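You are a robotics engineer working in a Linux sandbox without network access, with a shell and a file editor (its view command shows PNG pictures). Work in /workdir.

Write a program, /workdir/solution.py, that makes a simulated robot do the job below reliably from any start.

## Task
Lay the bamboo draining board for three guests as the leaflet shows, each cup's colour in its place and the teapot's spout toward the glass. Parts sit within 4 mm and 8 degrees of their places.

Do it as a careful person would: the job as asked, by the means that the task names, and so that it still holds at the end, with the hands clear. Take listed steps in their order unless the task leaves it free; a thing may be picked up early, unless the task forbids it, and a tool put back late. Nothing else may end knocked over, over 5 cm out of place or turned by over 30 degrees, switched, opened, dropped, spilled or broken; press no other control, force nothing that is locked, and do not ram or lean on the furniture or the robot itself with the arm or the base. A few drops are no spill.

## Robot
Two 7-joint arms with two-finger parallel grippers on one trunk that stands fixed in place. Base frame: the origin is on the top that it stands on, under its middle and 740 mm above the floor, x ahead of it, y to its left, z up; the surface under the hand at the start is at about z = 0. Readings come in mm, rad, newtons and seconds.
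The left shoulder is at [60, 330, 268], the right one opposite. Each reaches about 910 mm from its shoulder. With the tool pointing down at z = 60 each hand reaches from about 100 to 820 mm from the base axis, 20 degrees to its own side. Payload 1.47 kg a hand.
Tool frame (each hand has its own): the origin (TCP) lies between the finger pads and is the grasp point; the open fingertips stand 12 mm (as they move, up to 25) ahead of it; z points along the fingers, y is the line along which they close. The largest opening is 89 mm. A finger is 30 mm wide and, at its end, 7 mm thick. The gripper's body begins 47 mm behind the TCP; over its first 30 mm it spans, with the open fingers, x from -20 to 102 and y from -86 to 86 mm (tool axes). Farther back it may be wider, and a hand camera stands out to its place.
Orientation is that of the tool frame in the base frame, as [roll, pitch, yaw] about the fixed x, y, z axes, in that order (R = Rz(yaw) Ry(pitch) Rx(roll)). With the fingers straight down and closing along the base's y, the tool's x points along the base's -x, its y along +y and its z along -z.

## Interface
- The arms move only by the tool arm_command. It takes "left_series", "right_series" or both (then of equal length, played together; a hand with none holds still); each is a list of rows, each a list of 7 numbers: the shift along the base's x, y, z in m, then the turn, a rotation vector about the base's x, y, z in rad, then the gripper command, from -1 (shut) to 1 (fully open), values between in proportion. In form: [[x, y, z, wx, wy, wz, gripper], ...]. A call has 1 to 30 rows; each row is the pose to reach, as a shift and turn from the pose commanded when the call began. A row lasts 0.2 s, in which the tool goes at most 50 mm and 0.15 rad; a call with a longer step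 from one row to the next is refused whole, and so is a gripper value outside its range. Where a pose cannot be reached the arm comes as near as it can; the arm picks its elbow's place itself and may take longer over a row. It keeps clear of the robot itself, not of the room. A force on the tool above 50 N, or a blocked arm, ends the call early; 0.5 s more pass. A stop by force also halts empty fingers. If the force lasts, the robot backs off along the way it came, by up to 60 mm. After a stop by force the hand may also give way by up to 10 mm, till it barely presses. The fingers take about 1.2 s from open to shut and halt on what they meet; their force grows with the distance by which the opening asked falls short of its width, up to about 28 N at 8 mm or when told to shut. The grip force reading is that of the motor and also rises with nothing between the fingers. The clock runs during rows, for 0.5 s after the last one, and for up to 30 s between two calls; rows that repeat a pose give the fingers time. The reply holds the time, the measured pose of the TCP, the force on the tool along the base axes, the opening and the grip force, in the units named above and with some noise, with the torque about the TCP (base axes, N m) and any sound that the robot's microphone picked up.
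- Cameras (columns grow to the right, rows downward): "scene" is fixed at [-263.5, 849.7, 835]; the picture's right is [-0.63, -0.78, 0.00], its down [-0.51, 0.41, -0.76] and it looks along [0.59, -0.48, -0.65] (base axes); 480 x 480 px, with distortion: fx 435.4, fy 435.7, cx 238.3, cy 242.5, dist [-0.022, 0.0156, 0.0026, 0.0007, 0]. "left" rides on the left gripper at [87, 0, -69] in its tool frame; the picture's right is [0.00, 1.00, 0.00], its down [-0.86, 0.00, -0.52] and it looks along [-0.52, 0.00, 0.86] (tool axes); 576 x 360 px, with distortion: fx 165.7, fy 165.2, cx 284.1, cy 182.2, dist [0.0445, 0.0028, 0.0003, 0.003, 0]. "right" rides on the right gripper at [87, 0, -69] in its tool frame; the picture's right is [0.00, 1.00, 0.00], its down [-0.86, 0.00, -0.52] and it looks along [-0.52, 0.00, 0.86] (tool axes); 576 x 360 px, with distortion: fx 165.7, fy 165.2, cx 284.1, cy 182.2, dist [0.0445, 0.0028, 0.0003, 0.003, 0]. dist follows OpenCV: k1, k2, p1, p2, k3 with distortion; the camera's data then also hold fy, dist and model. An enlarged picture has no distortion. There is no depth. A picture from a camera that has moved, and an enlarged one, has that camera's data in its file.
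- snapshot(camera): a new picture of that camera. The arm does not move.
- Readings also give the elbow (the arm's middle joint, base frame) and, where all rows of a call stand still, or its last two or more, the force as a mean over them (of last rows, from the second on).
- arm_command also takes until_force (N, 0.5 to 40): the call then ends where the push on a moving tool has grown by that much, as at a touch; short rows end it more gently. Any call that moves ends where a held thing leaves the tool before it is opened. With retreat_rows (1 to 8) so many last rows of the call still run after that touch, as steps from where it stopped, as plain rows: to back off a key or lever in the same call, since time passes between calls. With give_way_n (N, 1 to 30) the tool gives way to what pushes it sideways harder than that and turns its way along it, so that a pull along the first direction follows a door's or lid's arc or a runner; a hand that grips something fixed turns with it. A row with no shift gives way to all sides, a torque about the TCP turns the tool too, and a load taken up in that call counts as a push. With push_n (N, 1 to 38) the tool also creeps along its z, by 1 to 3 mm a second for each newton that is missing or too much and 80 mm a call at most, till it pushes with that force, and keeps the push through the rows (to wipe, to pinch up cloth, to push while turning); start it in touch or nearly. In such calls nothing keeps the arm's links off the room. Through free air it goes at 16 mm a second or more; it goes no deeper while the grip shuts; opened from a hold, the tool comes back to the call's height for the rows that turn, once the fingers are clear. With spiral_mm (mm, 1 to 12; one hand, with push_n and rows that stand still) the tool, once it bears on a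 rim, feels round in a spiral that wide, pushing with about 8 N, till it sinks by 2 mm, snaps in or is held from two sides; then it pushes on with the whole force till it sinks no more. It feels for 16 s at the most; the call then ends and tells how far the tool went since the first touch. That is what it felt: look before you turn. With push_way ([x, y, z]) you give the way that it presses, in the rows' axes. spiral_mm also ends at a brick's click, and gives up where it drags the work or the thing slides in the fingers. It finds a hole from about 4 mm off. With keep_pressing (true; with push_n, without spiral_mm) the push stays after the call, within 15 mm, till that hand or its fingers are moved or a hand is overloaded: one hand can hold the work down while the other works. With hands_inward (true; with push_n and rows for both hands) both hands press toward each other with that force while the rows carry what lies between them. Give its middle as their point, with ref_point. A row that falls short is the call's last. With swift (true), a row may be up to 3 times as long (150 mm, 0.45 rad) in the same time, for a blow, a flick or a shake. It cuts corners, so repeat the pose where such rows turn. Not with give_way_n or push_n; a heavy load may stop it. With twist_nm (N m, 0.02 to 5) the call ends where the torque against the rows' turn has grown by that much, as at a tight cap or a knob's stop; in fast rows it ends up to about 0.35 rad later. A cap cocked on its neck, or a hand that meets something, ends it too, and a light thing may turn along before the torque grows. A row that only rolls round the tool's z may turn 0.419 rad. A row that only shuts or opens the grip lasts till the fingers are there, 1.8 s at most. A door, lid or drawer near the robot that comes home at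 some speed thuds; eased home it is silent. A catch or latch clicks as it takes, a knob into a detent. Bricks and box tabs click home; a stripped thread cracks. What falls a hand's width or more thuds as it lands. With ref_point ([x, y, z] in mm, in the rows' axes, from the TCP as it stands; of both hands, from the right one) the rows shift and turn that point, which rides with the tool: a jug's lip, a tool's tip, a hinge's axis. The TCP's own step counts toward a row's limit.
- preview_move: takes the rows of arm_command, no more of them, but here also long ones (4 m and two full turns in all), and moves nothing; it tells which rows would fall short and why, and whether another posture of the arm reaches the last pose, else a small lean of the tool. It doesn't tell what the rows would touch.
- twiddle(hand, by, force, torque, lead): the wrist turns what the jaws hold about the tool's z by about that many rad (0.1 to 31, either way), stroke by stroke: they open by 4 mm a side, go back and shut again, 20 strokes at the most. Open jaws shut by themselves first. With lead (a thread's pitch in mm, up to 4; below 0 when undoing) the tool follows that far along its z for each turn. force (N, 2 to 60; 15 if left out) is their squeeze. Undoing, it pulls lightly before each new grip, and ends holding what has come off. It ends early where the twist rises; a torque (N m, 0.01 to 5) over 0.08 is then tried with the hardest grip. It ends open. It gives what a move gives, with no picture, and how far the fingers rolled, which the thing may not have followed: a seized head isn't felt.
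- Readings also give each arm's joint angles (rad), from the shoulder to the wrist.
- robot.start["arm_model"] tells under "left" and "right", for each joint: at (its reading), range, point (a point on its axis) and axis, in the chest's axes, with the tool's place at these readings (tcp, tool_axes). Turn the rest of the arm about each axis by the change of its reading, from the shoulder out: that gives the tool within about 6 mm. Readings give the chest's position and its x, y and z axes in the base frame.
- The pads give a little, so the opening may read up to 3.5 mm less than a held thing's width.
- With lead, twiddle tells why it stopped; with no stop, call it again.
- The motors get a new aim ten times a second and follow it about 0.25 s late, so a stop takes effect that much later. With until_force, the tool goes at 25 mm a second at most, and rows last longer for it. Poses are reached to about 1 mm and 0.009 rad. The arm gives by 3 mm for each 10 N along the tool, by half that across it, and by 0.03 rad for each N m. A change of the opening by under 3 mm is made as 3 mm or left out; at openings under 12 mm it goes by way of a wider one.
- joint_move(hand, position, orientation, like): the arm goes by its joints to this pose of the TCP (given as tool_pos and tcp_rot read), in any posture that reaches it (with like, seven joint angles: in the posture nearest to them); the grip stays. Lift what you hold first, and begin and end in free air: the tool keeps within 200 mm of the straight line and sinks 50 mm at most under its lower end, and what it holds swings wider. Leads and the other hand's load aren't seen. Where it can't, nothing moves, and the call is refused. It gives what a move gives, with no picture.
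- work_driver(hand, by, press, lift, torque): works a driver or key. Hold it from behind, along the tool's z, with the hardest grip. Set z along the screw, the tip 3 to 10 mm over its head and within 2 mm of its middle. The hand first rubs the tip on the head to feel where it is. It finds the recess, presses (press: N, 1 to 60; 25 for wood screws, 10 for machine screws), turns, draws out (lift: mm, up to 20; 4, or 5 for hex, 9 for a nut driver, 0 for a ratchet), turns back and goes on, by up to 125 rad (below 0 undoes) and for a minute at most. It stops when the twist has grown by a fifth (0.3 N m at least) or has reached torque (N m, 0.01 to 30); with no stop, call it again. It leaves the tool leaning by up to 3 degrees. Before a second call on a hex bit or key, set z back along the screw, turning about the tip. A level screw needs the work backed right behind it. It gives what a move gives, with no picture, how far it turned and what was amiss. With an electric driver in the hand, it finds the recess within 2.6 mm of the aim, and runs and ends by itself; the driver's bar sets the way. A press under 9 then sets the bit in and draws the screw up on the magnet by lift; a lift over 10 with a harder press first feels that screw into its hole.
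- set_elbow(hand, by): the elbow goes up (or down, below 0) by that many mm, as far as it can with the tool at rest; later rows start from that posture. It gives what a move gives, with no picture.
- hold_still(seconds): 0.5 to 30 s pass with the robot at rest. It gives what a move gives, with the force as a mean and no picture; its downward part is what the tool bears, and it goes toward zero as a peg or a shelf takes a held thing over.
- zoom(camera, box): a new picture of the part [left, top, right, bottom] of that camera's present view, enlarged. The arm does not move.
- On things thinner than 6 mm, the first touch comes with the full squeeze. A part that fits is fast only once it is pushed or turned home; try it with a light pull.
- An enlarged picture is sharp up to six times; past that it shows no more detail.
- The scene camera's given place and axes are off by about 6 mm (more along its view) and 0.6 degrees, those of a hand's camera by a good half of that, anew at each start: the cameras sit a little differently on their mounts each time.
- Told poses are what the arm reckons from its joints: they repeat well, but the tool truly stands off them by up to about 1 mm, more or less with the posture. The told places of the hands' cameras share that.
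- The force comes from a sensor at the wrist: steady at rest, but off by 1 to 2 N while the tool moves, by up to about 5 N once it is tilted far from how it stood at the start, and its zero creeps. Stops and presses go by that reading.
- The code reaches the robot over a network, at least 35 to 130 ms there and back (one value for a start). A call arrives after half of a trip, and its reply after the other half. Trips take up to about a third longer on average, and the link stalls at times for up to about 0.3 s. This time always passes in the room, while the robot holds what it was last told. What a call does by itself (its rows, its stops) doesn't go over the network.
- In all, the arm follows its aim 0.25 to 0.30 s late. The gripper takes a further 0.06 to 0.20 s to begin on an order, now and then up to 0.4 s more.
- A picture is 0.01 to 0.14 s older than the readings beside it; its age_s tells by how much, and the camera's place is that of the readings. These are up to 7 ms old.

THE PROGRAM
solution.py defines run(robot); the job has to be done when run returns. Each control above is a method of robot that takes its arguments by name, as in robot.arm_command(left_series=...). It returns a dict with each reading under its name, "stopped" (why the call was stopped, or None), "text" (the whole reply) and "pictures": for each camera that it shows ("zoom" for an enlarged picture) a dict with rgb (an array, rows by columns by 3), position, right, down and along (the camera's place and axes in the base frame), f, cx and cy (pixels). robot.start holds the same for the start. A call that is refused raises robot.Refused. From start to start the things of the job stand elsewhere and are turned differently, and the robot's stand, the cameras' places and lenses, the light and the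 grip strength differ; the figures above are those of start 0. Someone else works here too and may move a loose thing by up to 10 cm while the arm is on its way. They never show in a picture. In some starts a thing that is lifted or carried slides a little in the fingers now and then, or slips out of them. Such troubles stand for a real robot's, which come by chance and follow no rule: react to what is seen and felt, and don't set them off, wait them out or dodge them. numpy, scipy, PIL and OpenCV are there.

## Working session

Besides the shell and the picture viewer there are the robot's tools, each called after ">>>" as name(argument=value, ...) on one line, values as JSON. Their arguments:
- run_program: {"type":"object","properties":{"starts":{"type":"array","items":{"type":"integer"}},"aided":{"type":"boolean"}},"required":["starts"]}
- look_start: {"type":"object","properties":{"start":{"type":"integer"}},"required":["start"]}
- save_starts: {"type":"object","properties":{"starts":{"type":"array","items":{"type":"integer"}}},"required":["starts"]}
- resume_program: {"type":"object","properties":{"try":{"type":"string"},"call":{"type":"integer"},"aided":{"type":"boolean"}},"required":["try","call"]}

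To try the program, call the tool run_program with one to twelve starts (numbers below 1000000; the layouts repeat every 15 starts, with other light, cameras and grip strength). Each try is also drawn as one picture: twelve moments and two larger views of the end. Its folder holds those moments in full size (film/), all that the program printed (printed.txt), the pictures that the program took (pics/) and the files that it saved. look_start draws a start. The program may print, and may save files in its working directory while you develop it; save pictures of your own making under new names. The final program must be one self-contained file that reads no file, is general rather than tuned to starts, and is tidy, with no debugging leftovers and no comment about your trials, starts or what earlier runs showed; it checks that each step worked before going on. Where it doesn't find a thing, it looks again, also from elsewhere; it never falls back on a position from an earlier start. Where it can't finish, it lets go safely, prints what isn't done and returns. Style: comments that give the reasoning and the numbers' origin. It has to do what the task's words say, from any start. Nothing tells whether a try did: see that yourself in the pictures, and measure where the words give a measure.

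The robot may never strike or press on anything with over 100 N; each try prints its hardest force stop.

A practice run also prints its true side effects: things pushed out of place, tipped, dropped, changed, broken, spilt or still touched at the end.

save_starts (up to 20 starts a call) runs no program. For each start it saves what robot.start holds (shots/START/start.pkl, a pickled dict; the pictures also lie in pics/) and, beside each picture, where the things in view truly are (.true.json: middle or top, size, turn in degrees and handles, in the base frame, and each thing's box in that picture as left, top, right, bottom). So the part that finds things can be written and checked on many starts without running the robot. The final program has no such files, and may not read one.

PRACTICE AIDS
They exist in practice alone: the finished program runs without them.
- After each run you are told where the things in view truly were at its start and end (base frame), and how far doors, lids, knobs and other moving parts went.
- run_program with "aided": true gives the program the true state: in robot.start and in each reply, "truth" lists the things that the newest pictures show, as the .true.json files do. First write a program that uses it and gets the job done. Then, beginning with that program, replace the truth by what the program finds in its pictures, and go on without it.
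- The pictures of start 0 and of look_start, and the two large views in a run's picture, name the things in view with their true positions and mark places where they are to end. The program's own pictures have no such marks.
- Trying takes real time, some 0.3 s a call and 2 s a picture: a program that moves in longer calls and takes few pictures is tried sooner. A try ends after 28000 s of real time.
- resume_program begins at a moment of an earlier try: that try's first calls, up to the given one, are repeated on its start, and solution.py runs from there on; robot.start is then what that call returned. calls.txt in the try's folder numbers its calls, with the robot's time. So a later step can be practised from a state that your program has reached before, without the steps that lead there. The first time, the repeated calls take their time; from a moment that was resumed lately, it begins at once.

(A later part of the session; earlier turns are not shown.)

>>> run_program(starts=[113,114,130,119,106,108,111,112], aided=true)

```text
start 113: the program ran to its end; ended at 924 s after 820 calls; force stops 0; side effects: none; picture: runs/020_start113/film.png
truly, at the start (base frame, mm): bamboo draining board middle [320.0, 60.0, 18.0], turned -90.0 degrees; oblong coaster middle [146.0, 506.0, 9.0], turned -79.0 degrees; green aroma cup middle [239.0, -278.0, 25.0], turned 160.0 degrees; green tasting cup middle [489.0, -30.0, 16.0], turned -81.0 degrees; oblong coaster middle [288.0, 331.0, 9.0], turned -73.0 degrees; white aroma cup middle [235.0, -183.0, 25.0], turned -69.0 degrees; white tasting cup middle [226.0, -346.0, 16.0], turned 86.0 degrees; oblong coaster middle [381.0, 324.0, 9.0], turned -97.0 degrees; blue tasting cup middle [430.0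, -239.0, 16.0], turned -124.0 degrees; stone pot rest middle [116.0, 168.0, 9.0], turned -147.0 degrees; small clay teapot middle [507.0, 514.0, 25.0], turned -119.0 degrees; small clay lid middle [478.0, 331.0, 15.0], turned 121.0 degrees; glass sharing cup middle [529.0, -399.0, 33.0], turned -26.0 degrees; steel leaf sieve middle [371.0, -345.0, 13.0], turned -150.0 degrees; black leaf jar middle [475.0, -121.0, 37.0], turned -102.0 degrees; leaflet middle [644.0, 60.0, 133.0], turned -90.0 degrees
truly, at the end (base frame, mm): bamboo draining board middle [320.0, 60.0, 18.0], turned -90.0 degrees; oblong coaster middle [255.0, -52.0, 38.0], turned -89.0 degrees; green aroma cup middle [255.0, 201.0, 66.0], turned 129.0 degrees; green tasting cup middle [253.0, 148.0, 57.0], turned -52.0 degrees; oblong coaster middle [254.0, 59.0, 38.0], turned -91.0 degrees; white aroma cup middle [256.0, 86.0, 66.0], turned -40.0 degrees; white tasting cup middle [254.0, 33.0, 57.0], turned 160.0 degrees; oblong coaster middle [253.0, 174.0, 38.0], turned 90.0 degrees; blue aroma cup middle [256.0, -25.0, 66.0], turned -80.0 degrees; blue tasting cup middle [255.0, -78.0, 57.0], turned -90.0 degrees; stone pot rest middle [369.0, 61.0, 38.0], turned -132.0 degrees; small clay teapot middle [369.0, 63.0, 67.0], turned -90.0 degrees; small clay lid middle [370.0, 63.0, 100.0], turned 76.0 degrees; glass sharing cup middle [368.0, -58.0, 62.0], turned 34.0 degrees; steel leaf sieve middle [368.0, -58.0, 92.0], turned -105.0 degrees; black leaf jar middle [367.0, 179.0, 66.0], turned -87.0 degrees
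The board is laid.

start 114: the program ran to its end; ended at 793 s after 730 calls; force stops 0; side effects: none; picture: runs/020_start114/film.png
truly, at the start (base frame, mm): bamboo draining board middle [320.0, 160.0, 18.0], turned -90.0 degrees; oblong coaster middle [154.0, 467.0, 9.0], turned -94.0 degrees; green aroma cup middle [105.0, -13.0, 25.0], turned 22.0 degrees; green tasting cup middle [162.0, -116.0, 16.0], turned -67.0 degrees; oblong coaster middle [262.0, 580.0, 9.0], turned -89.0 degrees; white aroma cup middle [268.0, -59.0, 25.0], turned -18.0 degrees; white tasting cup middle [378.0, -132.0, 16.0], turned 13.0 degrees; oblong coaster middle [354.0, 463.0, 9.0], turned -100.0 degrees; blue aroma cup middle [231.0, -251.0, 25.0], turned -144.0 degrees; blue tasting cup middle [367.0, -374.0, 16.0], turned 110.0 degrees; stone pot rest middle [253.0, 398.0, 9.0], turned -180.0 degrees; small clay teapot middle [506.0, 581.0, 25.0], turned -87.0 degrees; small clay lid middle [524.0, 409.0, 15.0], turned 95.0 degrees; glass sharing cup middle [530.0, -144.0, 33.0], turned -176.0 degrees; steel leaf sieve middle [283.0, -155.0, 13.0], turned 87.0 degrees; black leaf jar middle [491.0, 116.0, 37.0], turned 99.0 degrees
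truly, at the end (base frame, mm): bamboo draining board middle [320.0, 160.0, 18.0], turned -90.0 degrees; oblong coaster middle [255.0, 48.0, 38.0], turned 90.0 degrees; green aroma cup middle [255.0, 301.0, 66.0], turned 7.0 degrees; green tasting cup middle [254.0, 248.0, 57.0], turned -22.0 degrees; oblong coaster middle [255.0, 274.0, 38.0], turned 90.0 degrees; white aroma cup middle [255.0, 188.0, 66.0], turned 12.0 degrees; white tasting cup middle [255.0, 135.0, 57.0], turned 58.0 degrees; oblong coaster middle [255.0, 161.0, 38.0], turned 90.0 degrees; blue aroma cup middle [255.0, 76.0, 66.0], turned 171.0 degrees; blue tasting cup middle [255.0, 22.0, 57.0], turned -175.0 degrees; stone pot rest middle [368.0, 161.0, 38.0], turned 90.0 degrees; small clay teapot middle [368.0, 163.0, 67.0], turned -90.0 degrees; small clay lid middle [369.0, 163.0, 100.0], turned 50.0 degrees; glass sharing cup middle [368.0, 42.0, 62.0], turned -146.0 degrees; steel leaf sieve middle [368.0, 43.0, 92.0], turned 102.0 degrees; black leaf jar middle [368.0, 279.0, 66.0], turned 117.0 degrees
The board is laid.

start 130: the program ran to its end; ended at 868 s after 754 calls; force stops 0; side effects: none; picture: runs/020_start130/film.png
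truly, at the start (base frame, mm): bamboo draining board middle [320.0, 10.0, 18.0], turned -90.0 degrees; oblong coaster middle [167.0, 297.0, 9.0], turned 104.0 degrees; green aroma cup middle [105.0, -80.0, 25.0], turned -114.0 degrees; green tasting cup middle [168.0, -247.0, 16.0], turned -80.0 degrees; oblong coaster middle [344.0, 250.0, 9.0], turned 178.0 degrees; white aroma cup middle [377.0, -230.0, 25.0], turned 111.0 degrees; white tasting cup middle [434.0, -298.0, 16.0], turned -171.0 degrees; oblong coaster middle [500.0, 299.0, 9.0], turned 31.0 degrees; blue aroma cup middle [486.0, -217.0, 25.0], turned 154.0 degrees; blue tasting cup middle [251.0, -306.0, 16.0], turned -128.0 degrees; stone pot rest middle [339.0, 334.0, 9.0], turned -92.0 degrees; small clay teapot middle [519.0, 430.0, 25.0], turned -78.0 degrees; small clay lid middle [354.0, 445.0, 15.0], turned 60.0 degrees; glass sharing cup middle [224.0, -397.0, 33.0], turned -18.0 degrees; steel leaf sieve middle [373.0, -453.0, 13.0], turned 8.0 degrees; black leaf jar middle [355.0, -347.0, 37.0], turned 72.0 degrees
truly, at the end (base frame, mm): bamboo draining board middle [320.0, 10.0, 18.0], turned -90.0 degrees; oblong coaster middle [253.0, -102.0, 38.0], turned -90.0 degrees; green aroma cup middle [253.0, 149.0, 66.0], turned -60.0 degrees; green tasting cup middle [254.0, 97.0, 57.0], turned -34.0 degrees; oblong coaster middle [255.0, 12.0, 38.0], turned 90.0 degrees; white aroma cup middle [255.0, 37.0, 66.0], turned 156.0 degrees; white tasting cup middle [256.0, -15.0, 57.0], turned -110.0 degrees; oblong coaster middle [254.0, 123.0, 38.0], turned -90.0 degrees; blue aroma cup middle [253.0, -76.0, 66.0], turned -176.0 degrees; blue tasting cup middle [254.0, -129.0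, 57.0], turned -113.0 degrees; stone pot rest middle [367.0, 9.0, 38.0], turned -180.0 degrees; small clay teapot middle [368.0, 9.0, 67.0], turned -90.0 degrees; small clay lid middle [369.0, 8.0, 100.0], turned 0.0 degrees; glass sharing cup middle [368.0, -108.0, 62.0], turned 26.0 degrees; steel leaf sieve middle [368.0, -108.0, 92.0], turned 53.0 degrees; black leaf jar middle [368.0, 127.0, 66.0], turned 133.0 degrees
the leaf jar is not where it was
The board is laid.

start 119: the program ran to its end; ended at 992 s after 750 calls; force stops 0; side effects: none; picture: runs/020_start119/film.png
truly, at the start (base frame, mm): bamboo draining board middle [320.0, 160.0, 18.0], turned -90.0 degrees; oblong coaster middle [103.0, 132.0, 9.0], turned -121.0 degrees; green aroma cup middle [401.0, -217.0, 25.0], turned -175.0 degrees; green tasting cup middle [576.0, -292.0, 16.0], turned 120.0 degrees; oblong coaster middle [179.0, 453.0, 9.0], turned -61.0 degrees; white aroma cup middle [489.0, 72.0, 25.0], turned -9.0 degrees; white tasting cup middle [520.0, -112.0, 16.0], turned 90.0 degrees; oblong coaster middle [412.0, 599.0, 9.0], turned 75.0 degrees; blue aroma cup middle [361.0, -88.0, 25.0], turned -83.0 degrees; blue tasting cup middle [487.0, -322.0, 16.0], turned -78.0 degrees; stone pot rest middle [403.0, 412.0, 9.0], turned 48.0 degrees; small clay teapot middle [276.0, 639.0, 25.0], turned -95.0 degrees; small clay lid middle [517.0, 453.0, 15.0], turned 3.0 degrees; glass sharing cup middle [176.0, -285.0, 33.0], turned 103.0 degrees; steel leaf sieve middle [120.0, -30.0, 13.0], turned 97.0 degrees; black leaf jar middle [439.0, -101.0, 37.0], turned -108.0 degrees
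truly, at the end (base frame, mm): bamboo draining board middle [320.0, 160.0, 18.0], turned -90.0 degrees; oblong coaster middle [254.0, 273.0, 38.0], turned -90.0 degrees; green aroma cup middle [253.0, 299.0, 66.0], turned 152.0 degrees; green tasting cup middle [254.0, 247.0, 57.0], turned -129.0 degrees; oblong coaster middle [255.0, 47.0, 38.0], turned 90.0 degrees; white aroma cup middle [254.0, 186.0, 66.0], turned 21.0 degrees; white tasting cup middle [254.0, 133.0, 57.0], turned 150.0 degrees; oblong coaster middle [255.0, 160.0, 38.0], turned -90.0 degrees; blue aroma cup middle [254.0, 72.0, 66.0], turned -68.0 degrees; blue tasting cup middle [254.0, 20.0, 57.0], turned -2.0 degrees; stone pot rest middle [366.0, 160.0, 38.0], turned 11.0 degrees; small clay teapot middle [367.0, 160.0, 67.0], turned -89.0 degrees; small clay lid middle [368.0, 160.0, 100.0], turned -42.0 degrees; glass sharing cup middle [368.0, 42.0, 62.0], turned 134.0 degrees; steel leaf sieve middle [370.0, 42.0, 92.0], turned 83.0 degrees; black leaf jar middle [369.0, 279.0, 66.0], turned -77.0 degrees
The board is laid.

start 106: the program ran to its end; ended at 859 s after 728 calls; force stops 0; side effects: none; picture: runs/020_start106/film.png
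truly, at the start (base frame, mm): bamboo draining board middle [320.0, 60.0, 18.0], turned -90.0 degrees; oblong coaster middle [117.0, 9.0, 9.0], turned 73.0 degrees; green aroma cup middle [471.0, -262.0, 25.0], turned 25.0 degrees; green tasting cup middle [466.0, -190.0, 16.0], turned 1.0 degrees; oblong coaster middle [460.0, 295.0, 9.0], turned -174.0 degrees; white tasting cup middle [359.0, -417.0, 16.0], turned -54.0 degrees; oblong coaster middle [153.0, 167.0, 9.0], turned -94.0 degrees; blue aroma cup middle [535.0, -233.0, 25.0], turned -10.0 degrees; blue tasting cup middle [382.0, -257.0, 16.0], turned 94.0 degrees; stone pot rest middle [629.0, 405.0, 9.0], turned -143.0 degrees; small clay teapot middle [479.0, 579.0, 25.0], turned 22.0 degrees; small clay lid middle [519.0, 403.0, 15.0], turned -159.0 degrees; glass sharing cup middle [253.0, -264.0, 33.0], turned -45.0 degrees; steel leaf sieve middle [555.0, -331.0, 13.0], turned -170.0 degrees; black leaf jar middle [480.0, -100.0, 37.0], turned 171.0 degrees; leaflet middle [636.0, 112.0, 133.0], turned -92.0 degrees
truly, at the end (base frame, mm): bamboo draining board middle [320.0, 60.0, 18.0], turned -90.0 degrees; oblong coaster middle [255.0, -54.0, 38.0], turned 90.0 degrees; green aroma cup middle [255.0, 198.0, 66.0], turned 55.0 degrees; green tasting cup middle [254.0, 146.0, 57.0], turned 60.0 degrees; oblong coaster middle [255.0, 172.0, 38.0], turned 90.0 degrees; white aroma cup middle [255.0, 83.0, 66.0], turned 53.0 degrees; white tasting cup middle [255.0, 32.0, 57.0], turned 35.0 degrees; oblong coaster middle [255.0, 59.0, 38.0], turned -90.0 degrees; blue aroma cup middle [255.0, -28.0, 66.0], turned 35.0 degrees; blue tasting cup middle [255.0, -81.0, 57.0], turned 94.0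 degrees; stone pot rest middle [368.0, 62.0, 38.0], turned 124.0 degrees; small clay teapot middle [368.0, 61.0, 67.0], turned -90.0 degrees; small clay lid middle [369.0, 59.0, 100.0], turned 141.0 degrees; glass sharing cup middle [368.0, -58.0, 62.0], turned -90.0 degrees; steel leaf sieve middle [368.0, -58.0, 92.0], turned -125.0 degrees; black leaf jar middle [368.0, 178.0, 66.0], turned 172.0 degrees
the green cups' coaster is not where it was
The board is laid.

start 108: the program ran to its end; ended at 833 s after 719 calls; force stops 0; side effects: none; picture: runs/020_start108/film.png
truly, at the start (base frame, mm): bamboo draining board middle [318.0, 170.0, 18.0], turned -92.0 degrees; oblong coaster middle [498.0, 347.0, 9.0], turned 83.0 degrees; green aroma cup middle [496.0, 63.0, 25.0], turned -171.0 degrees; green tasting cup middle [439.0, -182.0, 16.0], turned -72.0 degrees; oblong coaster middle [289.0, 463.0, 9.0], turned -79.0 degrees; white aroma cup middle [469.0, 183.0, 25.0], turned -16.0 degrees; white tasting cup middle [485.0, -322.0, 16.0], turned 175.0 degrees; oblong coaster middle [394.0, 432.0, 9.0], turned -98.0 degrees; blue aroma cup middle [133.0, 88.0, 25.0], turned -32.0 degrees; blue tasting cup middle [357.0, -192.0, 16.0], turned -30.0 degrees; small clay teapot middle [301.0, 606.0, 25.0], turned 127.0 degrees; small clay lid middle [442.0, 567.0, 15.0], turned -145.0 degrees; glass sharing cup middle [99.0, -21.0, 33.0], turned -99.0 degrees; steel leaf sieve middle [555.0, -173.0, 13.0], turned -114.0 degrees; black leaf jar middle [382.0, -84.0, 37.0], turned -77.0 degrees; leaflet middle [644.0, 160.0, 133.0], turned -90.0 degrees
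truly, at the end (base frame, mm): bamboo draining board middle [318.0, 170.0, 18.0], turned -92.0 degrees; oblong coaster middle [250.0, 58.0, 38.0], turned -91.0 degrees; green aroma cup middle [257.0, 310.0, 66.0], turned 127.0 degrees; green tasting cup middle [256.0, 258.0, 57.0], turned 16.0 degrees; oblong coaster middle [251.0, 174.0, 38.0], turned 88.0 degrees; white aroma cup middle [251.0, 199.0, 66.0], turned 42.0 degrees; white tasting cup middle [249.0, 147.0, 57.0], turned -112.0 degrees; oblong coaster middle [257.0, 284.0, 38.0], turned 88.0 degrees; blue aroma cup middle [250.0, 84.0, 66.0], turned -48.0 degrees; blue tasting cup middle [249.0, 32.0, 57.0], turned 19.0 degrees; stone pot rest middle [368.0, 169.0, 38.0], turned -142.0 degrees; small clay teapot middle [370.0, 170.0, 67.0], turned -92.0 degrees; small clay lid middle [371.0, 168.0, 100.0], turned 154.0 degrees; glass sharing cup middle [363.0, 51.0, 62.0], turned -43.0 degrees; steel leaf sieve middle [363.0, 52.0, 92.0], turned -75.0 degrees; black leaf jar middle [370.0, 288.0, 66.0], turned -17.0 degrees
the leaf jar is not where it was
The board is laid.

start 111: the program ran to its end; ended at 893 s after 743 calls; force stops 0; side effects: none; picture: runs/020_start111/film.png
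truly, at the start (base frame, mm): bamboo draining board middle [288.0, 43.0, 18.0], turned -90.0 degrees; oblong coaster middle [265.0, 322.0, 9.0], turned 49.0 degrees; green aroma cup middle [493.0, -251.0, 25.0], turned -164.0 degrees; green tasting cup middle [455.0, -128.0, 16.0], turned 113.0 degrees; oblong coaster middle [473.0, 221.0, 9.0], turned 67.0 degrees; white aroma cup middle [682.0, -194.0, 25.0], turned 83.0 degrees; white tasting cup middle [294.0, -195.0, 16.0], turned -144.0 degrees; oblong coaster middle [365.0, 434.0, 9.0], turned -82.0 degrees; blue aroma cup middle [231.0, -319.0, 25.0], turned -164.0 degrees; blue tasting cup middle [465.0, -387.0, 16.0], turned -102.0 degrees; small clay teapot middle [662.0, 440.0, 25.0], turned -129.0 degrees; small clay lid middle [547.0, 338.0, 15.0], turned 111.0 degrees; glass sharing cup middle [207.0, -434.0, 33.0], turned 1.0 degrees; steel leaf sieve middle [131.0, -200.0, 13.0], turned 62.0 degrees; black leaf jar middle [484.0, 6.0, 37.0], turned 84.0 degrees; leaflet middle [644.0, 60.0, 133.0], turned -90.0 degrees
truly, at the end (base frame, mm): bamboo draining board middle [288.0, 43.0, 18.0], turned -90.0 degrees; oblong coaster middle [221.0, -69.0, 38.0], turned 90.0 degrees; green aroma cup middle [223.0, 182.0, 66.0], turned -101.0 degrees; green tasting cup middle [223.0, 130.0, 57.0], turned 158.0 degrees; oblong coaster middle [223.0, 157.0, 38.0], turned 90.0 degrees; white aroma cup middle [224.0, 69.0, 66.0], turned -139.0 degrees; white tasting cup middle [224.0, 16.0, 57.0], turned -150.0 degrees; oblong coaster middle [223.0, 42.0, 38.0], turned 90.0 degrees; blue aroma cup middle [223.0, -43.0, 66.0], turned -105.0 degrees; blue tasting cup middle [221.0, -96.0, 57.0], turned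 -8.0 degrees; stone pot rest middle [337.0, 44.0, 38.0], turned -77.0 degrees; small clay teapot middle [337.0, 44.0, 67.0], turned -91.0 degrees; small clay lid middle [339.0, 43.0, 100.0], turned 60.0 degrees; glass sharing cup middle [336.0, -75.0, 62.0], turned 76.0 degrees; steel leaf sieve middle [336.0, -76.0, 92.0], turned 51.0 degrees; black leaf jar middle [336.0, 160.0, 66.0], turned 98.0 degrees
the white tasting cup is in its place after all
The board is laid.

start 112: the program ran to its end; ended at 1083 s after 945 calls; force stops 0; side effects: none; picture: runs/020_start112/film.png
truly, at the start (base frame, mm): bamboo draining board middle [316.0, 276.0, 18.0], turned -90.0 degrees; oblong coaster middle [190.0, 553.0, 9.0], turned -152.0 degrees; green aroma cup middle [216.0, 55.0, 25.0], turned -41.0 degrees; green tasting cup middle [124.0, 81.0, 16.0], turned -159.0 degrees; oblong coaster middle [320.0, 543.0, 9.0], turned -86.0 degrees; white aroma cup middle [482.0, 59.0, 25.0], turned -45.0 degrees; white tasting cup middle [337.0, -109.0, 16.0], turned 42.0 degrees; oblong coaster middle [676.0, 559.0, 9.0], turned 90.0 degrees; blue aroma cup middle [463.0, -14.0, 25.0], turned -111.0 degrees; blue tasting cup middle [519.0, -147.0, 16.0], turned -67.0 degrees; stone pot rest middle [491.0, 425.0, 9.0], turned -79.0 degrees; small clay teapot middle [454.0, 649.0, 25.0], turned -113.0 degrees; small clay lid middle [120.0, 655.0, 15.0], turned -146.0 degrees; glass sharing cup middle [280.0, -272.0, 33.0], turned -43.0 degrees; steel leaf sieve middle [408.0, -215.0, 13.0], turned -22.0 degrees; black leaf jar middle [352.0, 1.0, 37.0], turned 119.0 degrees
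truly, at the end (base frame, mm): bamboo draining board middle [316.0, 276.0, 18.0], turned -90.0 degrees; oblong coaster middle [249.0, 390.0, 38.0], turned -90.0 degrees; green aroma cup middle [249.0, 417.0, 66.0], turned 94.0 degrees; green tasting cup middle [250.0, 365.0, 57.0], turned -83.0 degrees; oblong coaster middle [252.0, 277.0, 38.0], turned 90.0 degrees; white aroma cup middle [252.0, 305.0, 66.0], turned 16.0 degrees; white tasting cup middle [253.0, 251.0, 57.0], turned 102.0 degrees; oblong coaster middle [251.0, 163.0, 38.0], turned 90.0 degrees; blue aroma cup middle [250.0, 190.0, 66.0], turned -81.0 degrees; blue tasting cup middle [251.0, 137.0, 57.0], turned -6.0 degrees; stone pot rest middle [364.0, 277.0, 38.0], turned -139.0 degrees; small clay teapot middle [364.0, 280.0, 67.0], turned -90.0 degrees; small clay lid middle [365.0, 280.0, 100.0], turned 125.0 degrees; glass sharing cup middle [365.0, 158.0, 62.0], turned 9.0 degrees; steel leaf sieve middle [366.0, 160.0, 92.0], turned 9.0 degrees; black leaf jar middle [363.0, 395.0, 66.0], turned 179.0 degrees
the glass is not where it was
the teapot is in its place after all
the teapot is in its place after all
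Not done: teapot, lid
```

```bash
cd /workdir && for s in 112 113 114 106 130; do echo == $s; awk '/teapot plan/{f=1} /sieve plan/{f=0} f' runs/020_start$s/log.txt | grep -vE "travel|coaster|cup |jar|glass|sieve|lid" | sed 's/measure //; s/, / /g; s/   */ /g' | cut -c1-170 | head -40; done
```

```text
== 112
 268.5 teapot plan 0.17 left [506.53 0.68 36.44 0.49 0.0] None
 282.8 49 teapot moved [-0.32 -0.35 0.0] tilt 0.0 yaw -0.0 sup 0.76 seen 1.0 err [-0.8 -0.0 0.0] ttilt 0
 286.5 50 teapot moved [0.1 0.35 0.25] tilt 0.0 yaw 0.13 sup 0.77 seen 1.0 err [-0.7 0.3 0.3] ttilt 0
 289.6 51 teapot moved [-0.0 0.06 -0.03] tilt 0.0 yaw 0.13 sup 0.74 seen 0.99 err [-0.7 0.4 0.2] ttilt 0
 292.0 gripped 57.9 offset [0.05 0.13 36.68]
 292.0 52 teapot moved [0.39 -1.34 0.14] tilt 0.21 yaw 0.06 sup 0.74 seen 0.99 err [-0.0 -0.1 0.4] ttilt 0
 292.0 hold 57.9 [-1.04 1.02 36.54]
 305.8 53 teapot moved [0.04 -0.01 0.04] tilt 0.24 yaw -0.04 sup 0.73 seen 0.99 err [-0.7 0.3 0.4] ttilt 0
 305.8 hold 57.9 [-1.02 1.06 36.5]
 324.8 54 teapot moved [0.11 -0.31 -0.1] tilt 0.45 yaw -0.49 sup 0.65 seen 0.99 err [0.1 -0.2 0.0] ttilt 0
 324.8 hold 57.9 [-1.33 1.17 36.6]
 324.8 55 board moved [-0.43 1.99 0.22] tilt 0.0 yaw -0.05 sup 0.96 seen 0.4 err [0.4 1.2 -0.2] ttilt 0
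 324.8 56 pot rest moved [0.4 -0.3 -0.0] tilt 0.0 yaw 0.0 sup 0.8 seen 0.4 err [0.2 1.0 0.3] ttilt 0
 324.8 57 board moved [-0.09 0.05 -0.0] tilt 0.0 yaw -0.03 sup 0.94 seen 0.4 err [0.3 1.2 -0.2] ttilt 0
 341.9 58 teapot moved [-0.17 0.43 0.17] tilt 0.09 yaw 0.56 sup 0.71 seen 0.99 err [-0.4 0.7 0.5] ttilt 0
 341.9 hold 57.9 [-0.9 1.01 36.44]
 341.9 59 board moved [-0.02 -0.36 -0.13] tilt 0.0 yaw -0.05 sup 0.95 seen 0.29 err [0.4 0.8 -0.4] ttilt 0
 341.9 60 pot rest moved [0.53 -0.43 0.0] tilt 0.0 yaw 0.0 sup 0.51 seen 0.07 err [0.3 0.5 0.1] ttilt 0
 352.9 over [-0.5 -0.53 7.13] tool err [-0.52 0.45 0.14]
 354.6 down [-0.3 0.27 0.43] True
 357.4 61 board moved [0.19 -0.07 -0.03] tilt 0.0 yaw 0.02 sup 0.97 seen 0.29 err [0.6 0.7 -0.4] ttilt 0
 357.4 62 teapot moved [-0.71 1.27 0.09] tilt 0.46 yaw -0.73 sup 0.81 seen 1.0 err [0.4 0.3 0.6] ttilt 0
 357.4 left [-1.57 -0.43 -0.0] home True
 859.0 teapot plan 0.2 left [307.48 -0.16 78.49 -1.42 0.0] None
 865.2 251 board moved [0.38 -0.72 0.0] tilt 0.0 yaw -0.09 sup 0.95 seen 0.16 err [1.0 0.2 -0.4] ttilt 0
 865.2 252 teapot moved [0.47 -1.5 0.5] tilt 0.42 yaw -0.4 sup 0.64 seen 1.0 err [0.0 0.3 0.6] ttilt 0
 865.2 TROUBLE (move) the teapot is in its place after all
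 865.2 TROUBLE the teapot is in its place after all
 878.2 253 board moved [0.94 1.2 -0.0] tilt 0.0 yaw 0.1 sup 0.96 seen 0.15 err [1.6 2.2 -0.4] ttilt 0
 884.6 gripped 14.1 offset [-0.85 -0.05 44.16]
 884.6 hold 14.1 [-1.8 0.85 43.88]
 887.7 hold 14.1 [-1.86 0.91 44.05]
 893.3 hold 14.1 [-1.68 0.93 44.3]
 893.3 260 board moved [0.2 0.16 0.06] tilt 0.0 yaw -0.06 sup 0.97 seen 0.2 err [0.8 1.1 -0.4] ttilt 0
 893.3 261 teapot moved [-0.75 -0.18 0.0] tilt 0.0 yaw -0.34 sup 0.63 seen 0.86 err [-0.5 0.2 0.1] ttilt 0
 893.3 262 board moved [0.2 0.1 0.0] tilt 0.0 yaw -0.07 sup 0.97 seen 0.21 err [0.8 1.1 -0.4] ttilt 0
 900.8 hold 14.1 [-1.67 0.84 44.09]
 900.8 264 board moved [0.22 0.15 0.05] tilt 0.0 yaw -0.08 sup 0.98 seen 0.15 err [0.9 1.1 -0.4] ttilt 0
 900.8 265 teapot moved [-1.12 -0.45 -0.0] tilt 0.0 yaw -0.92 sup 0.56 seen 0.48 err [-0.9 -0.1 0.1] ttilt 0
 904.0 over [0.51 0.41 9.07] tool err [0.5 -0.58 0.07]
== 113
 248.5 teapot plan 0.28 left [481.21 0.39 36.44 0.67 0.0] None
 262.8 46 teapot moved [0.89 -0.38 0.0] tilt 0.0 yaw -0.32 sup 0.86 seen 1.0 err [-1.3 -1.0 0.0] ttilt 0
 266.2 47 teapot moved [0.42 0.26 0.35] tilt 0.0 yaw 0.05 sup 0.79 seen 1.0 err [-0.8 -0.7 0.3] ttilt 0
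 269.5 48 teapot moved [0.28 -0.08 0.03] tilt 0.0 yaw -0.12 sup 0.81 seen 0.96 err [-0.6 -0.8 0.4] ttilt 0
 271.7 gripped 57.9 offset [-0.0 0.48 36.12]
 271.7 49 teapot moved [-0.06 -1.43 0.12] tilt 0.7 yaw -0.0 sup 0.78 seen 0.96 err [-0.1 -1.0 0.5] ttilt 0
 271.7 hold 57.9 [-1.28 1.14 36.0]
 287.3 50 teapot moved [0.0 0.0 -0.01] tilt 0.73 yaw -0.02 sup 0.79 seen 0.96 err [-0.6 -0.8 -0.3] ttilt 1
 287.3 hold 57.9 [-1.28 1.14 36.02]
 305.6 51 teapot moved [-0.0 -0.09 -0.03] tilt 0.21 yaw 0.41 sup 0.71 seen 0.96 err [0.5 0.9 -0.5] ttilt 0
 305.6 hold 57.9 [-1.37 1.14 36.05]
 305.6 52 board moved [0.77 1.94 0.25] tilt 0.0 yaw 0.07 sup 0.97 seen 0.4 err [-0.1 2.0 -0.2] ttilt 0
 305.6 53 pot rest moved [0.59 -0.44 -0.0] tilt 0.0 yaw 0.0 sup 0.89 seen 0.45 err [0.3 1.8 0.3] ttilt 0
 305.6 54 board moved [-0.16 -0.02 0.0] tilt 0.0 yaw -0.04 sup 0.96 seen 0.39 err [-0.2 2.0 -0.2] ttilt 0
 324.0 55 teapot moved [-0.05 0.18 0.06] tilt 0.1 yaw 0.41 sup 0.77 seen 0.96 err [0.3 0.5 0.7] ttilt 1
 324.0 hold 57.9 [-1.19 1.09 35.99]
 324.0 56 board moved [0.03 -0.75 0.19] tilt 0.0 yaw -0.2 sup 0.98 seen 0.29 err [-0.1 1.3 0.0] ttilt 0
 324.0 57 pot rest moved [0.72 0.19 -0.0] tilt 0.0 yaw 0.0 sup 0.82 seen 0.09 err [0.5 1.5 0.5] ttilt 0
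 331.5 over [-0.37 0.13 6.82] tool err [0.05 0.32 -0.19]
 333.3 down [-0.07 0.33 -0.08] True
 336.1 58 board moved [-0.15 0.24 -0.33] tilt 0.0 yaw 0.04 sup 0.98 seen 0.29 err [-0.2 1.5 -0.3] ttilt 0
 336.1 59 teapot moved [-0.56 1.05 0.11] tilt 0.87 yaw 0.0 sup 0.85 seen 1.0 err [-0.3 0.6 0.2] ttilt 0
 336.1 left [-1.12 -0.23 -0.0] home True
== 114
 273.8 teapot plan 0.26 left [511.59 0.51 36.44 -2.03 0.0] None
 289.0 59 teapot moved [0.0 -0.04 0.0] tilt 0.0 yaw 0.08 sup 0.84 seen 1.0 err [-0.4 0.2 -0.0] ttilt 0
 292.3 60 teapot moved [-0.02 -0.16 0.18] tilt 0.0 yaw -0.11 sup 0.64 seen 1.0 err [-0.5 0.0 0.2] ttilt 0
 295.3 61 teapot moved [-0.16 -0.04 -0.2] tilt 0.0 yaw 0.37 sup 0.6 seen 1.0 err [-0.6 -0.0 -0.0] ttilt 0
 297.5 gripped 58.1 offset [0.27 0.42 37.53]
 297.5 62 teapot moved [-0.41 -1.29 0.32] tilt 0.12 yaw 0.2 sup 0.62 seen 1.0 err [-1.0 -0.2 0.2] ttilt 0
 297.5 hold 58.1 [1.54 0.9 37.21]
 313.6 63 teapot moved [-0.02 -0.01 -0.01] tilt 0.12 yaw -0.06 sup 0.62 seen 1.0 err [-1.2 -0.7 -0.3] ttilt 0
 313.6 hold 58.1 [1.55 0.93 37.22]
 331.8 64 teapot moved [0.17 0.23 -0.09] tilt 0.08 yaw -1.07 sup 0.69 seen 1.0 err [-0.6 -0.4 0.1] ttilt 0
 331.8 hold 58.1 [1.31 0.76 37.31]
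 331.8 65 board moved [-0.08 0.09 -0.1] tilt 0.0 yaw -0.05 sup 0.95 seen 0.41 err [0.3 0.2 -0.4] ttilt 0
 331.8 66 pot rest moved [-0.24 0.77 0.0] tilt 0.0 yaw 0.0 sup 0.91 seen 0.39 err [-0.3 1.3 0.1] ttilt 0
 331.8 67 board moved [0.13 0.14 0.0] tilt 0.0 yaw -0.02 sup 0.94 seen 0.41 err [0.4 0.3 -0.4] ttilt 0
 348.0 68 teapot moved [-0.04 0.04 -0.02] tilt 0.27 yaw 0.32 sup 0.69 seen 1.0 err [0.1 -0.8 0.3] ttilt 0
 348.0 hold 58.1 [1.27 0.81 37.33]
 348.0 69 board moved [-0.17 -0.01 -0.15] tilt 0.0 yaw 0.02 sup 0.96 seen 0.32 err [0.1 0.2 -0.6] ttilt 0
 348.0 70 pot rest moved [-0.12 0.68 0.0] tilt 0.0 yaw 0.0 sup 0.84 seen 0.14 err [-0.4 1.2 -0.1] ttilt 0
 360.6 over [0.44 0.25 6.94] tool err [0.19 -0.25 -0.07]
 362.3 down [0.34 0.05 0.14] True
 365.1 71 board moved [-0.19 0.32 0.11] tilt 0.0 yaw 0.03 sup 0.96 seen 0.32 err [-0.1 0.5 -0.4] ttilt 0
 365.1 72 teapot moved [0.29 0.52 0.21] tilt 0.41 yaw 0.41 sup 0.68 seen 1.0 err [-0.1 -0.8 0.4] ttilt 0
 365.1 left [-0.18 0.33 0.0] home True
== 106
 270.6 teapot plan 0.04 left [489.58 0.53 36.44 -0.16 0.0] None
 278.8 46 teapot moved [-0.34 0.43 0.0] tilt 0.0 yaw 0.13 sup 0.88 seen 1.0 err [1.8 0.8 -0.0] ttilt 0
 282.1 47 teapot moved [0.11 -0.09 0.07] tilt 0.0 yaw -0.11 sup 0.72 seen 1.0 err [1.9 0.7 0.1] ttilt 0
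 285.2 48 teapot moved [-0.2 0.15 -0.17] tilt 0.0 yaw -0.67 sup 0.78 seen 1.0 err [1.7 0.9 -0.1] ttilt 0
 287.8 gripped 58.1 offset [-0.34 0.18 36.9]
 287.8 49 teapot moved [-0.78 0.3 0.42] tilt 0.29 yaw 0.05 sup 0.76 seen 1.0 err [1.3 0.4 0.1] ttilt 0
 287.8 hold 58.1 [-0.95 -0.38 36.48]
 303.5 50 teapot moved [0.17 -0.03 0.04] tilt 0.29 yaw -0.03 sup 0.75 seen 1.0 err [2.1 0.9 0.3] ttilt 0
 303.5 hold 58.1 [-0.8 -0.29 36.43]
 322.0 51 teapot moved [0.14 0.31 -0.1] tilt 0.25 yaw 0.23 sup 0.59 seen 1.0 err [1.0 -1.1 0.1] ttilt 0
 322.0 hold 58.1 [-1.11 -0.43 36.53]
 322.0 52 board moved [-0.27 -0.01 0.38] tilt 0.0 yaw -0.02 sup 0.94 seen 0.38 err [1.8 -1.1 -0.2] ttilt 0
 322.0 53 pot rest moved [-0.24 0.7 -0.0] tilt 0.0 yaw 0.0 sup 0.91 seen 0.34 err [1.3 -0.7 0.3] ttilt 0
 322.0 54 board moved [0.12 -0.1 0.0] tilt 0.0 yaw -0.01 sup 0.94 seen 0.38 err [1.9 -1.2 -0.2] ttilt 0
 341.1 55 teapot moved [-0.04 -0.15 0.05] tilt 0.13 yaw 0.12 sup 0.66 seen 1.0 err [1.1 -0.9 0.1] ttilt 0
 341.1 hold 58.1 [-0.96 -0.39 36.48]
 341.1 56 board moved [-0.42 0.35 -0.49] tilt 0.0 yaw 0.03 sup 0.96 seen 0.29 err [1.4 -0.7 -0.7] ttilt 0
 341.1 57 pot rest moved [-0.17 0.7 0.0] tilt 0.0 yaw 0.0 sup 0.88 seen 0.01 err [1.0 -0.3 -0.2] ttilt 0
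 351.6 over [-0.27 0.16 7.2] tool err [0.07 0.32 0.2]
 353.3 down [0.07 -0.0 0.3] True
 356.0 58 board moved [0.13 -0.06 0.38] tilt 0.0 yaw 0.07 sup 0.97 seen 0.3 err [1.5 -0.8 -0.3] ttilt 0
 356.0 59 teapot moved [0.4 -1.35 -0.32] tilt 0.64 yaw -0.48 sup 0.67 seen 1.0 err [1.5 -1.2 0.2] ttilt 0
 356.0 left [1.41 0.39 -0.0] home True
== 130
 266.9 teapot plan 0.15 left [470.96 0.21 36.44 -1.57 0.0] None
 282.5 53 teapot moved [0.04 0.31 0.0] tilt 0.0 yaw 0.22 sup 0.8 seen 1.0 err [1.4 -0.2 0.0] ttilt 0
 285.9 54 teapot moved [-0.04 -0.32 0.05] tilt 0.0 yaw -0.01 sup 0.73 seen 1.0 err [1.4 -0.5 0.0] ttilt 0
 289.2 55 teapot moved [-0.08 -0.07 -0.12] tilt 0.0 yaw -1.01 sup 0.62 seen 1.0 err [1.3 -0.6 -0.1] ttilt 0
 291.9 gripped 58.0 offset [0.02 0.34 36.48]
 291.9 56 teapot moved [-0.31 0.27 0.03] tilt 0.15 yaw 0.21 sup 0.61 seen 1.0 err [1.3 -0.7 0.1] ttilt 0
 291.9 hold 58.0 [-0.31 0.58 36.44]
 305.7 57 teapot moved [-0.19 0.05 -0.04] tilt 0.11 yaw 0.18 sup 0.62 seen 1.0 err [0.7 -0.8 0.5] ttilt 0
 305.7 hold 58.0 [-0.4 0.76 36.48]
 324.1 58 teapot moved [0.02 0.04 -0.1] tilt 0.07 yaw 0.07 sup 0.67 seen 1.0 err [1.0 -0.5 -0.4] ttilt 0
 324.1 hold 58.0 [-0.44 0.73 36.58]
 324.1 59 board moved [0.94 -0.18 0.5] tilt 0.0 yaw -0.13 sup 0.94 seen 0.39 err [1.3 -0.3 -0.2] ttilt 0
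 324.1 60 pot rest moved [-0.11 0.51 -0.0] tilt 0.0 yaw 0.0 sup 0.9 seen 0.36 err [0.5 -0.0 0.3] ttilt 0
 324.1 61 board moved [0.16 0.05 0.0] tilt 0.0 yaw -0.01 sup 0.94 seen 0.39 err [1.4 -0.2 -0.2] ttilt 0
 341.0 62 teapot moved [0.16 0.15 -0.07] tilt 0.22 yaw -0.22 sup 0.68 seen 1.0 err [1.1 -1.2 -0.5] ttilt 0
 341.0 hold 58.0 [-0.59 0.57 36.65]
 341.0 63 board moved [-0.03 0.25 -0.34] tilt 0.0 yaw 0.03 sup 0.97 seen 0.29 err [1.2 -0.0 -0.5] ttilt 0
 341.0 64 pot rest moved [-0.1 0.58 0.0] tilt 0.0 yaw 0.0 sup 0.87 seen 0.1 err [0.5 0.3 -0.0] ttilt 0
 357.4 over [0.38 -0.11 6.47] tool err [-0.25 -0.41 -0.53]
 359.2 down [0.28 0.29 -0.13] True
 362.1 65 board moved [0.11 -0.38 0.48] tilt 0.0 yaw -0.0 sup 0.97 seen 0.29 err [1.3 -0.4 -0.0] ttilt 0
 362.1 66 teapot moved [1.41 -0.77 -0.18] tilt 0.41 yaw -0.03 sup 0.68 seen 1.0 err [1.3 -1.6 0.2] ttilt 0
 362.1 left [1.05 1.7 -0.0] home True
```

```bash
cd /workdir && grep -E "inspect (teapot|lid|pot rest)|TROUBLE|STOPPED|REFUSED|spiral" runs/020_start*/log.txt | sed 's/runs.020_start//; s/.log.txt//' | cut -c1-170
```

```text
106: 231.3 STOPPED arm_command stopped in row 1 (left hand): it sank and bears again, or is held from two sides; the commanded pose is now the measured one
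106: 231.3   spiral [-2.93, -0.85, 0.61] time_s: 231.3
106: 267.5 STOPPED arm_command stopped in row 1 (left hand): it sank and bears again, or is held from two sides; the commanded pose is now the measured one
106: 267.5   spiral [-1.25, -0.59, 0.35] time_s: 267.5
106: 475.4 TROUBLE (move) the green cups' coaster is not where it was
106: 475.4 TROUBLE the green cups' coaster is not where it was
106: 831.3   inspect pot rest [-1.77, -0.25, 0.0] True
106: 831.3   inspect teapot [0.55, 0.17, -0.0] True
106: 849.6   inspect lid [1.68, 0.82, 0.0] True
108: 156.3 TROUBLE (move) the leaf jar is not where it was
108: 156.3 TROUBLE the leaf jar is not where it was
108: 488.6   spiral [1.48, -0.42, -1.14] time_s: 488.6
108: 535.5 STOPPED arm_command stopped in row 1 (left hand): it sank and bears again, or is held from two sides; the commanded pose is now the measured one
108: 535.5   spiral [-1.54, -2.82, 0.13] time_s: 535.5
108: 803.2   inspect pot rest [-0.15, 1.43, 0.0] True
108: 803.2   inspect teapot [-0.86, 1.63, 0.0] True
108: 822.9   inspect lid [1.79, 1.61, 0.0] True
111: 799.5   spiral [-3.75, 2.09, -12.34] time_s: 799.5
111: 818.8 TROUBLE (move) the white tasting cup is in its place after all
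111: 818.8 TROUBLE the white tasting cup is in its place after all
111: 865.0   inspect pot rest [-1.13, 0.11, 0.0] True
111: 865.0   inspect teapot [-0.89, 1.24, 0.0] True
111: 884.7   inspect lid [1.05, 0.95, 0.0] True
112: 208.3 STOPPED arm_command stopped in row 1 (left hand): it sank and bears again, or is held from two sides; the commanded pose is now the measured one
112: 208.3   spiral [1.07, -1.11, -1.14] time_s: 208.3
112: 224.3 TROUBLE (move) the glass is not where it was
112: 224.3 TROUBLE the glass is not where it was
112: 787.5   inspect pot rest [-0.96, -0.63, 0.0] True
112: 799.9   inspect teapot [-3.67, -0.24, -0.0] False
112: 817.5   inspect lid [0.51, 1.3, 1.37] False
112: 865.2 TROUBLE (move) the teapot is in its place after all
112: 865.2 TROUBLE the teapot is in its place after all
112: 923.3   inspect pot rest [-0.96, -0.63, 0.0] True
112: 936.3   inspect teapot [-3.74, -0.19, -0.0] False
112: 950.6   inspect lid [0.63, 1.37, 0.88] False
112: 991.4 TROUBLE (move) the teapot is in its place after all
112: 991.4 TROUBLE the teapot is in its place after all
112:1049.6   inspect pot rest [-0.96, -0.63, 0.0] True
112:1061.6   inspect teapot [-3.96, 0.25, -0.0] False
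112:1075.2   inspect lid [0.73, 1.26, 1.75] False
113: 175.8 STOPPED arm_command stopped in row 1 (left hand): it sank and bears again, or is held from two sides; the commanded pose is now the measured one
113: 175.8   spiral [2.43, -1.08, -5.89] time_s: 175.8
113: 467.0 STOPPED arm_command stopped in row 1 (left hand): it sank and bears again, or is held from two sides; the commanded pose is now the measured one
113: 467.0   spiral [-0.84, -3.5, 0.32] time_s: 467.0
113: 533.1   spiral [2.55, 0.06, -0.24] time_s: 533.1
113: 710.7   spiral [-0.22, 0.4, -1.27] time_s: 710.7
113: 849.6 STOPPED arm_command stopped in row 1 (right hand): it sank and bears again, or is held from two sides; the commanded pose is now the measured one
113: 849.6   spiral [3.34, -0.06, -2.19] time_s: 849.6
113: 910.7   inspect pot rest [-1.17, 0.79, -0.0] True
113: 910.7   inspect teapot [-2.14, 0.16, -0.0] True
113: 910.7   inspect lid [0.96, 0.88, 0.0] True
114: 170.3 STOPPED arm_command stopped in row 1 (left hand): the held thing left the tool; the commanded pose is now the measured one
114: 170.3   spiral [-0.55, -0.75, 0.44] time_s: 170.3
114: 764.5   inspect pot rest [-1.36, -0.41, -0.0] True
114: 764.5   inspect teapot [-1.74, 0.5, -0.0] True
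114: 783.5   inspect lid [0.02, 0.57, 0.0] True
119: 252.2   spiral [-0.15, -3.95, 0.57] time_s: 252.2
119: 980.8   inspect pot rest [-0.17, -2.11, -0.0] True
119: 980.8   inspect teapot [-0.07, 0.6, 0.0] True
119: 980.8   inspect lid [0.85, 0.84, 0.0] True
130: 135.2 TROUBLE (move) the leaf jar is not where it was
130: 135.2 TROUBLE the leaf jar is not where it was
130: 223.8 STOPPED arm_command stopped in row 1 (left hand): it sank and bears again, or is held from two sides; the commanded pose is now the measured one
130: 223.8   spiral [2.04, -2.73, 0.43] time_s: 223.8
130: 504.0   spiral [-0.98, -2.34, -0.28] time_s: 504.0
130: 545.7 STOPPED arm_command stopped in row 1 (left hand): it sank and bears again, or is held from two sides; the commanded pose is now the measured one
130: 545.7   spiral [-1.39, -0.79, 0.17] time_s: 545.7
130: 628.4 STOPPED arm_command stopped in row 1 (left hand): it sank and bears again, or is held from two sides; the commanded pose is now the measured one
130: 628.4   spiral [-1.65, -3.75, -0.38] time_s: 628.4
130: 678.0   spiral [3.08, 0.29, -1.78] time_s: 678.0
130: 854.6   inspect pot rest [1.18, -1.63, -0.0] True
130: 854.6   inspect teapot [0.37, 1.64, -0.0] True
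130: 854.6   inspect lid [0.89, 1.5, 0.0] True
```

```bash
cd /workdir && for s in 113 130 106 111; do echo == $s; grep -E " plan |  over|  down|  spiral|  left " runs/020_start$s/log.txt | sed 's/measure //; s/, / /g; s/   */ /g; s/time_s.*//' | awk '/ plan /{printf "\n%s %s %s %s:", $1,$2,$3,$4; next} /over/{printf " O%s %s %s", $3,$4,$5; next} /down/{printf " D%s", $5; next} /spiral/{printf " SPIRAL%s %s %s", $3,$4,$5; next} /left/{printf " L%s %s %s", $3,$4,$5}'; echo; done
```

```text
== 113

96.6 leaf jar plan: O[0.59 0.13 7.88] D5.59] O[-0.41 -0.74 7.9] D5.2] SPIRAL[2.43 -1.08 -5.89] L[-0.11 -1.07 -0.0]
178.7 pot rest plan: O[-0.15 -0.67 7.84] D0.64] L[-1.17 0.79 -0.0]
210.3 glass plan 0.0: O[-0.49 0.12 8.16] D0.16] L[-0.32 0.79 0.0]
248.5 teapot plan 0.28: O[-0.37 0.13 6.82] D-0.08] L[-1.12 -0.23 -0.0]
336.1 sieve plan 0.0: O[0.11 0.32 17.99] D-0.11] L[-0.12 0.38 0.0]
375.7 lid plan 0.0: O[-0.18 0.07 8.84] D0.04] L[-0.91 1.21 0.0]
422.9 green cups' coaster: O[0.21 0.4 7.62] D6.52] O[-0.03 -0.16 8.03] D5.23] SPIRAL[-0.84 -3.5 0.32] L[-0.92 -1.51 -0.0]
469.3 white cups' coaster: O[0.05 -0.1 7.78] D5.18] O[0.27 0.1 8.79] D5.19] SPIRAL[2.55 0.06 -0.24] L[2.64 -0.12 0.0]
535.5 blue cups' coaster: O[0.28 0.27 8.58] D1.2] L[-0.55 0.81 -0.0]
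580.7 green aroma cup: O[-0.26 0.14 6.94] D4.44] O[0.06 -0.16 7.04] D0.64] L[-1.6 1.16 0.0]
618.6 white aroma cup: O[-0.15 -0.88 7.09] D-0.01] L[-0.97 1.18 0.0]
654.0 blue aroma cup: O[-1.08 -0.78 7.3] D5.3] O[-0.1 0.17 6.73] D4.73] SPIRAL[-0.22 0.4 -1.27] L[4.4 -1.98 0.18]
713.9 blue aroma cup: O[-0.11 -0.27 6.76] D0.16] L[-0.93 1.2 0.0]
749.1 green tasting cup: O[0.16 -0.03 7.19] D-0.11] L[-0.03 0.11 0.0]
785.4 white tasting cup: O[-0.05 0.25 7.46] D0.66] L[-0.63 0.61 0.0]
817.3 blue tasting cup: O[0.02 -0.45 7.25] D4.45] O[-0.3 0.89 7.2] D5.0] SPIRAL[3.34 -0.06 -2.19] L[4.74 0.72 -4.22]
852.1 blue tasting cup: O[0.01 -0.21 7.07] D3.37] O[-0.99 0.5 7.17] D-0.11] L[-1.96 1.45 0.0]
== 130

96.9 leaf jar plan:
135.2 leaf jar plan: O[0.38 0.21 8.17] D0.37] L[0.56 -0.02 0.0]
168.0 pot rest plan: O[-0.43 0.15 7.98] D4.39] O[-0.25 0.05 8.75] D5.14] SPIRAL[2.04 -2.73 0.43] L[1.18 -1.63 -0.0]
226.3 glass plan 2.1: O[0.49 0.27 8.46] D0.86] L[0.2 0.04 -0.0]
266.9 teapot plan 0.15: O[0.38 -0.11 6.47] D-0.13] L[1.05 1.7 -0.0]
362.1 sieve plan 0.0: O[-0.05 0.12 17.68] D0.38] L[0.62 0.17 -0.0]
404.4 lid plan 0.0: O[-0.56 0.02 9.28] D-0.32] L[-0.2 1.37 0.0]
446.9 green cups' coaster: O[0.14 0.07 8.32] D5.32] O[-0.55 0.02 8.55] D5.95] SPIRAL[-0.98 -2.34 -0.28] L[0.26 -1.14 -0.0]
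506.8 white cups' coaster: O[-0.29 -0.31 7.59] D5.19] O[-0.54 1.01 7.69] D6.99] SPIRAL[-1.39 -0.79 0.17] L[-0.81 0.63 0.0]
547.9 blue cups' coaster: O[0.25 0.28 1.49] D-0.98] L[0.39 -0.08 0.0]
585.8 blue cups' coaster: O[-0.11 0.2 7.76] D5.26] O[-0.37 0.2 8.22] D5.02] SPIRAL[-1.65 -3.75 -0.38] L[-0.31 -1.94 -0.0]
630.8 green aroma cup: O[-0.01 0.47 6.78] D4.98] O[1.05 -0.08 7.02] D3.92] SPIRAL[3.08 0.29 -1.78] L[0.76 -0.42 -0.0]
680.6 white aroma cup: O[-0.18 -0.17 7.0] D0.7] L[-0.43 0.39 0.0]
716.9 blue aroma cup: O[-0.07 0.17 6.75] D0.45] L[0.51 0.25 -0.0]
745.3 green tasting cup: O[-0.66 -0.29 6.94] D0.73] L[-0.23 0.46 0.0]
776.8 white tasting cup: O[-0.27 0.43 7.03] D0.83] L[0.37 0.65 0.0]
805.1 blue tasting cup: O[-0.04 -0.06 6.85] D-0.05] L[0.77 1.57 -0.0]
== 106

102.9 leaf jar plan: O[-0.16 -0.29 7.89] D0.39] L[0.36 0.05 -0.0]
178.3 pot rest plan: O[-0.2 -0.26 8.51] D4.81] O[-0.26 0.9 7.81] D5.01] SPIRAL[-2.93 -0.85 0.61] L[-1.77 -0.25 0.0]
233.6 glass plan 0.08: O[0.21 -0.05 8.25] D6.25] O[-0.31 -0.15 8.75] D5.75] SPIRAL[-1.25 -0.59 0.35] L[-0.2 -0.35 0.0]
270.6 teapot plan 0.04: O[-0.27 0.16 7.2] D0.3] L[1.41 0.39 -0.0]
356.0 sieve plan 0.0: O[0.05 0.04 17.79] D-0.11] L[0.16 0.58 0.0]
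414.1 lid plan 0.0: O[-0.37 -0.24 9.13] D0.23] L[1.31 0.4 -0.0]
461.8 green cups' coaster:
475.4 green cups' coaster: O[-0.05 0.27 8.12] D5.12] O[-0.06 -1.16 8.24] D0.84] L[1.59 -0.27 -0.0]
515.8 white cups' coaster: O[0.55 -0.18 7.98] D0.02] L[1.73 0.18 -0.0]
548.0 blue cups' coaster: O[-0.14 0.22 8.01] D0.41] L[-1.0 0.06 0.0]
591.0 green aroma cup: O[-0.44 -0.02 7.31] D-0.39] L[0.01 0.14 0.0]
627.9 white aroma cup: O[-0.51 -0.48 6.55] D3.85] O[0.28 0.22 7.22] D0.32] L[1.46 0.87 -0.0]
675.1 blue aroma cup: O[-0.36 -0.32 6.92] D-0.38] L[-0.06 -0.53 -0.0]
713.5 green tasting cup: O[-0.24 -0.03 7.06] D-0.34] L[-0.03 0.02 -0.0]
745.5 white tasting cup: O[-0.08 0.64 7.2] D-0.1] L[0.44 0.63 0.0]
777.6 blue tasting cup: O[0.16 -0.21 7.07] D0.07] L[1.45 0.21 -0.0]
== 111

97.0 leaf jar plan: O[0.57 -0.3 8.37] D0.57] L[1.07 -0.09 -0.0]
156.4 pot rest plan: O[-0.27 -0.21 8.3] D0.6] L[-1.13 0.11 0.0]
195.7 glass plan 2.03: O[0.18 -0.42 7.71] D0.11] L[-0.03 0.77 0.0]
236.4 teapot plan 0.3: O[0.56 -0.22 7.12] D0.52] L[0.55 0.69 0.0]
359.8 sieve plan 2.34: O[0.19 0.13 18.44] D0.34] L[-0.33 1.09 0.0]
421.7 lid plan 0.0: O[-0.19 -0.08 9.51] D0.81] L[-0.66 0.99 0.0]
468.2 green cups' coaster: O[0.19 0.56 8.04] D0.84] L[-0.38 0.8 0.0]
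512.2 white cups' coaster: O[-0.82 -0.25 8.03] D0.53] L[1.14 0.48 -0.0]
558.0 blue cups' coaster: O[-0.46 0.21 8.35] D1.05] L[-0.95 0.37 0.0]
609.5 green aroma cup: O[0.43 0.18 6.36] D0.46] L[0.45 0.33 0.0]
639.1 white aroma cup: O[0.04 0.34 7.64] D4.34] O[-0.41 -0.09 6.65] D0.04] L[-0.27 0.5 0.0]
682.2 blue aroma cup: O[-0.77 0.56 7.23] D0.23] L[0.17 0.62 0.0]
712.8 green tasting cup: O[0.33 -0.17 7.2] D0.3] L[0.42 0.01 0.0]
740.6 white tasting cup: O[0.28 0.16 6.99] D4.59] O[-0.73 -0.27 7.06] D4.56] SPIRAL[-3.75 2.09 -12.34] L[-5.63 -2.43 -5.87]
802.3 white tasting cup:
818.8 blue tasting cup: O[-0.22 -0.14 7.01] D0.31] L[0.51 -0.15 -0.0]
```

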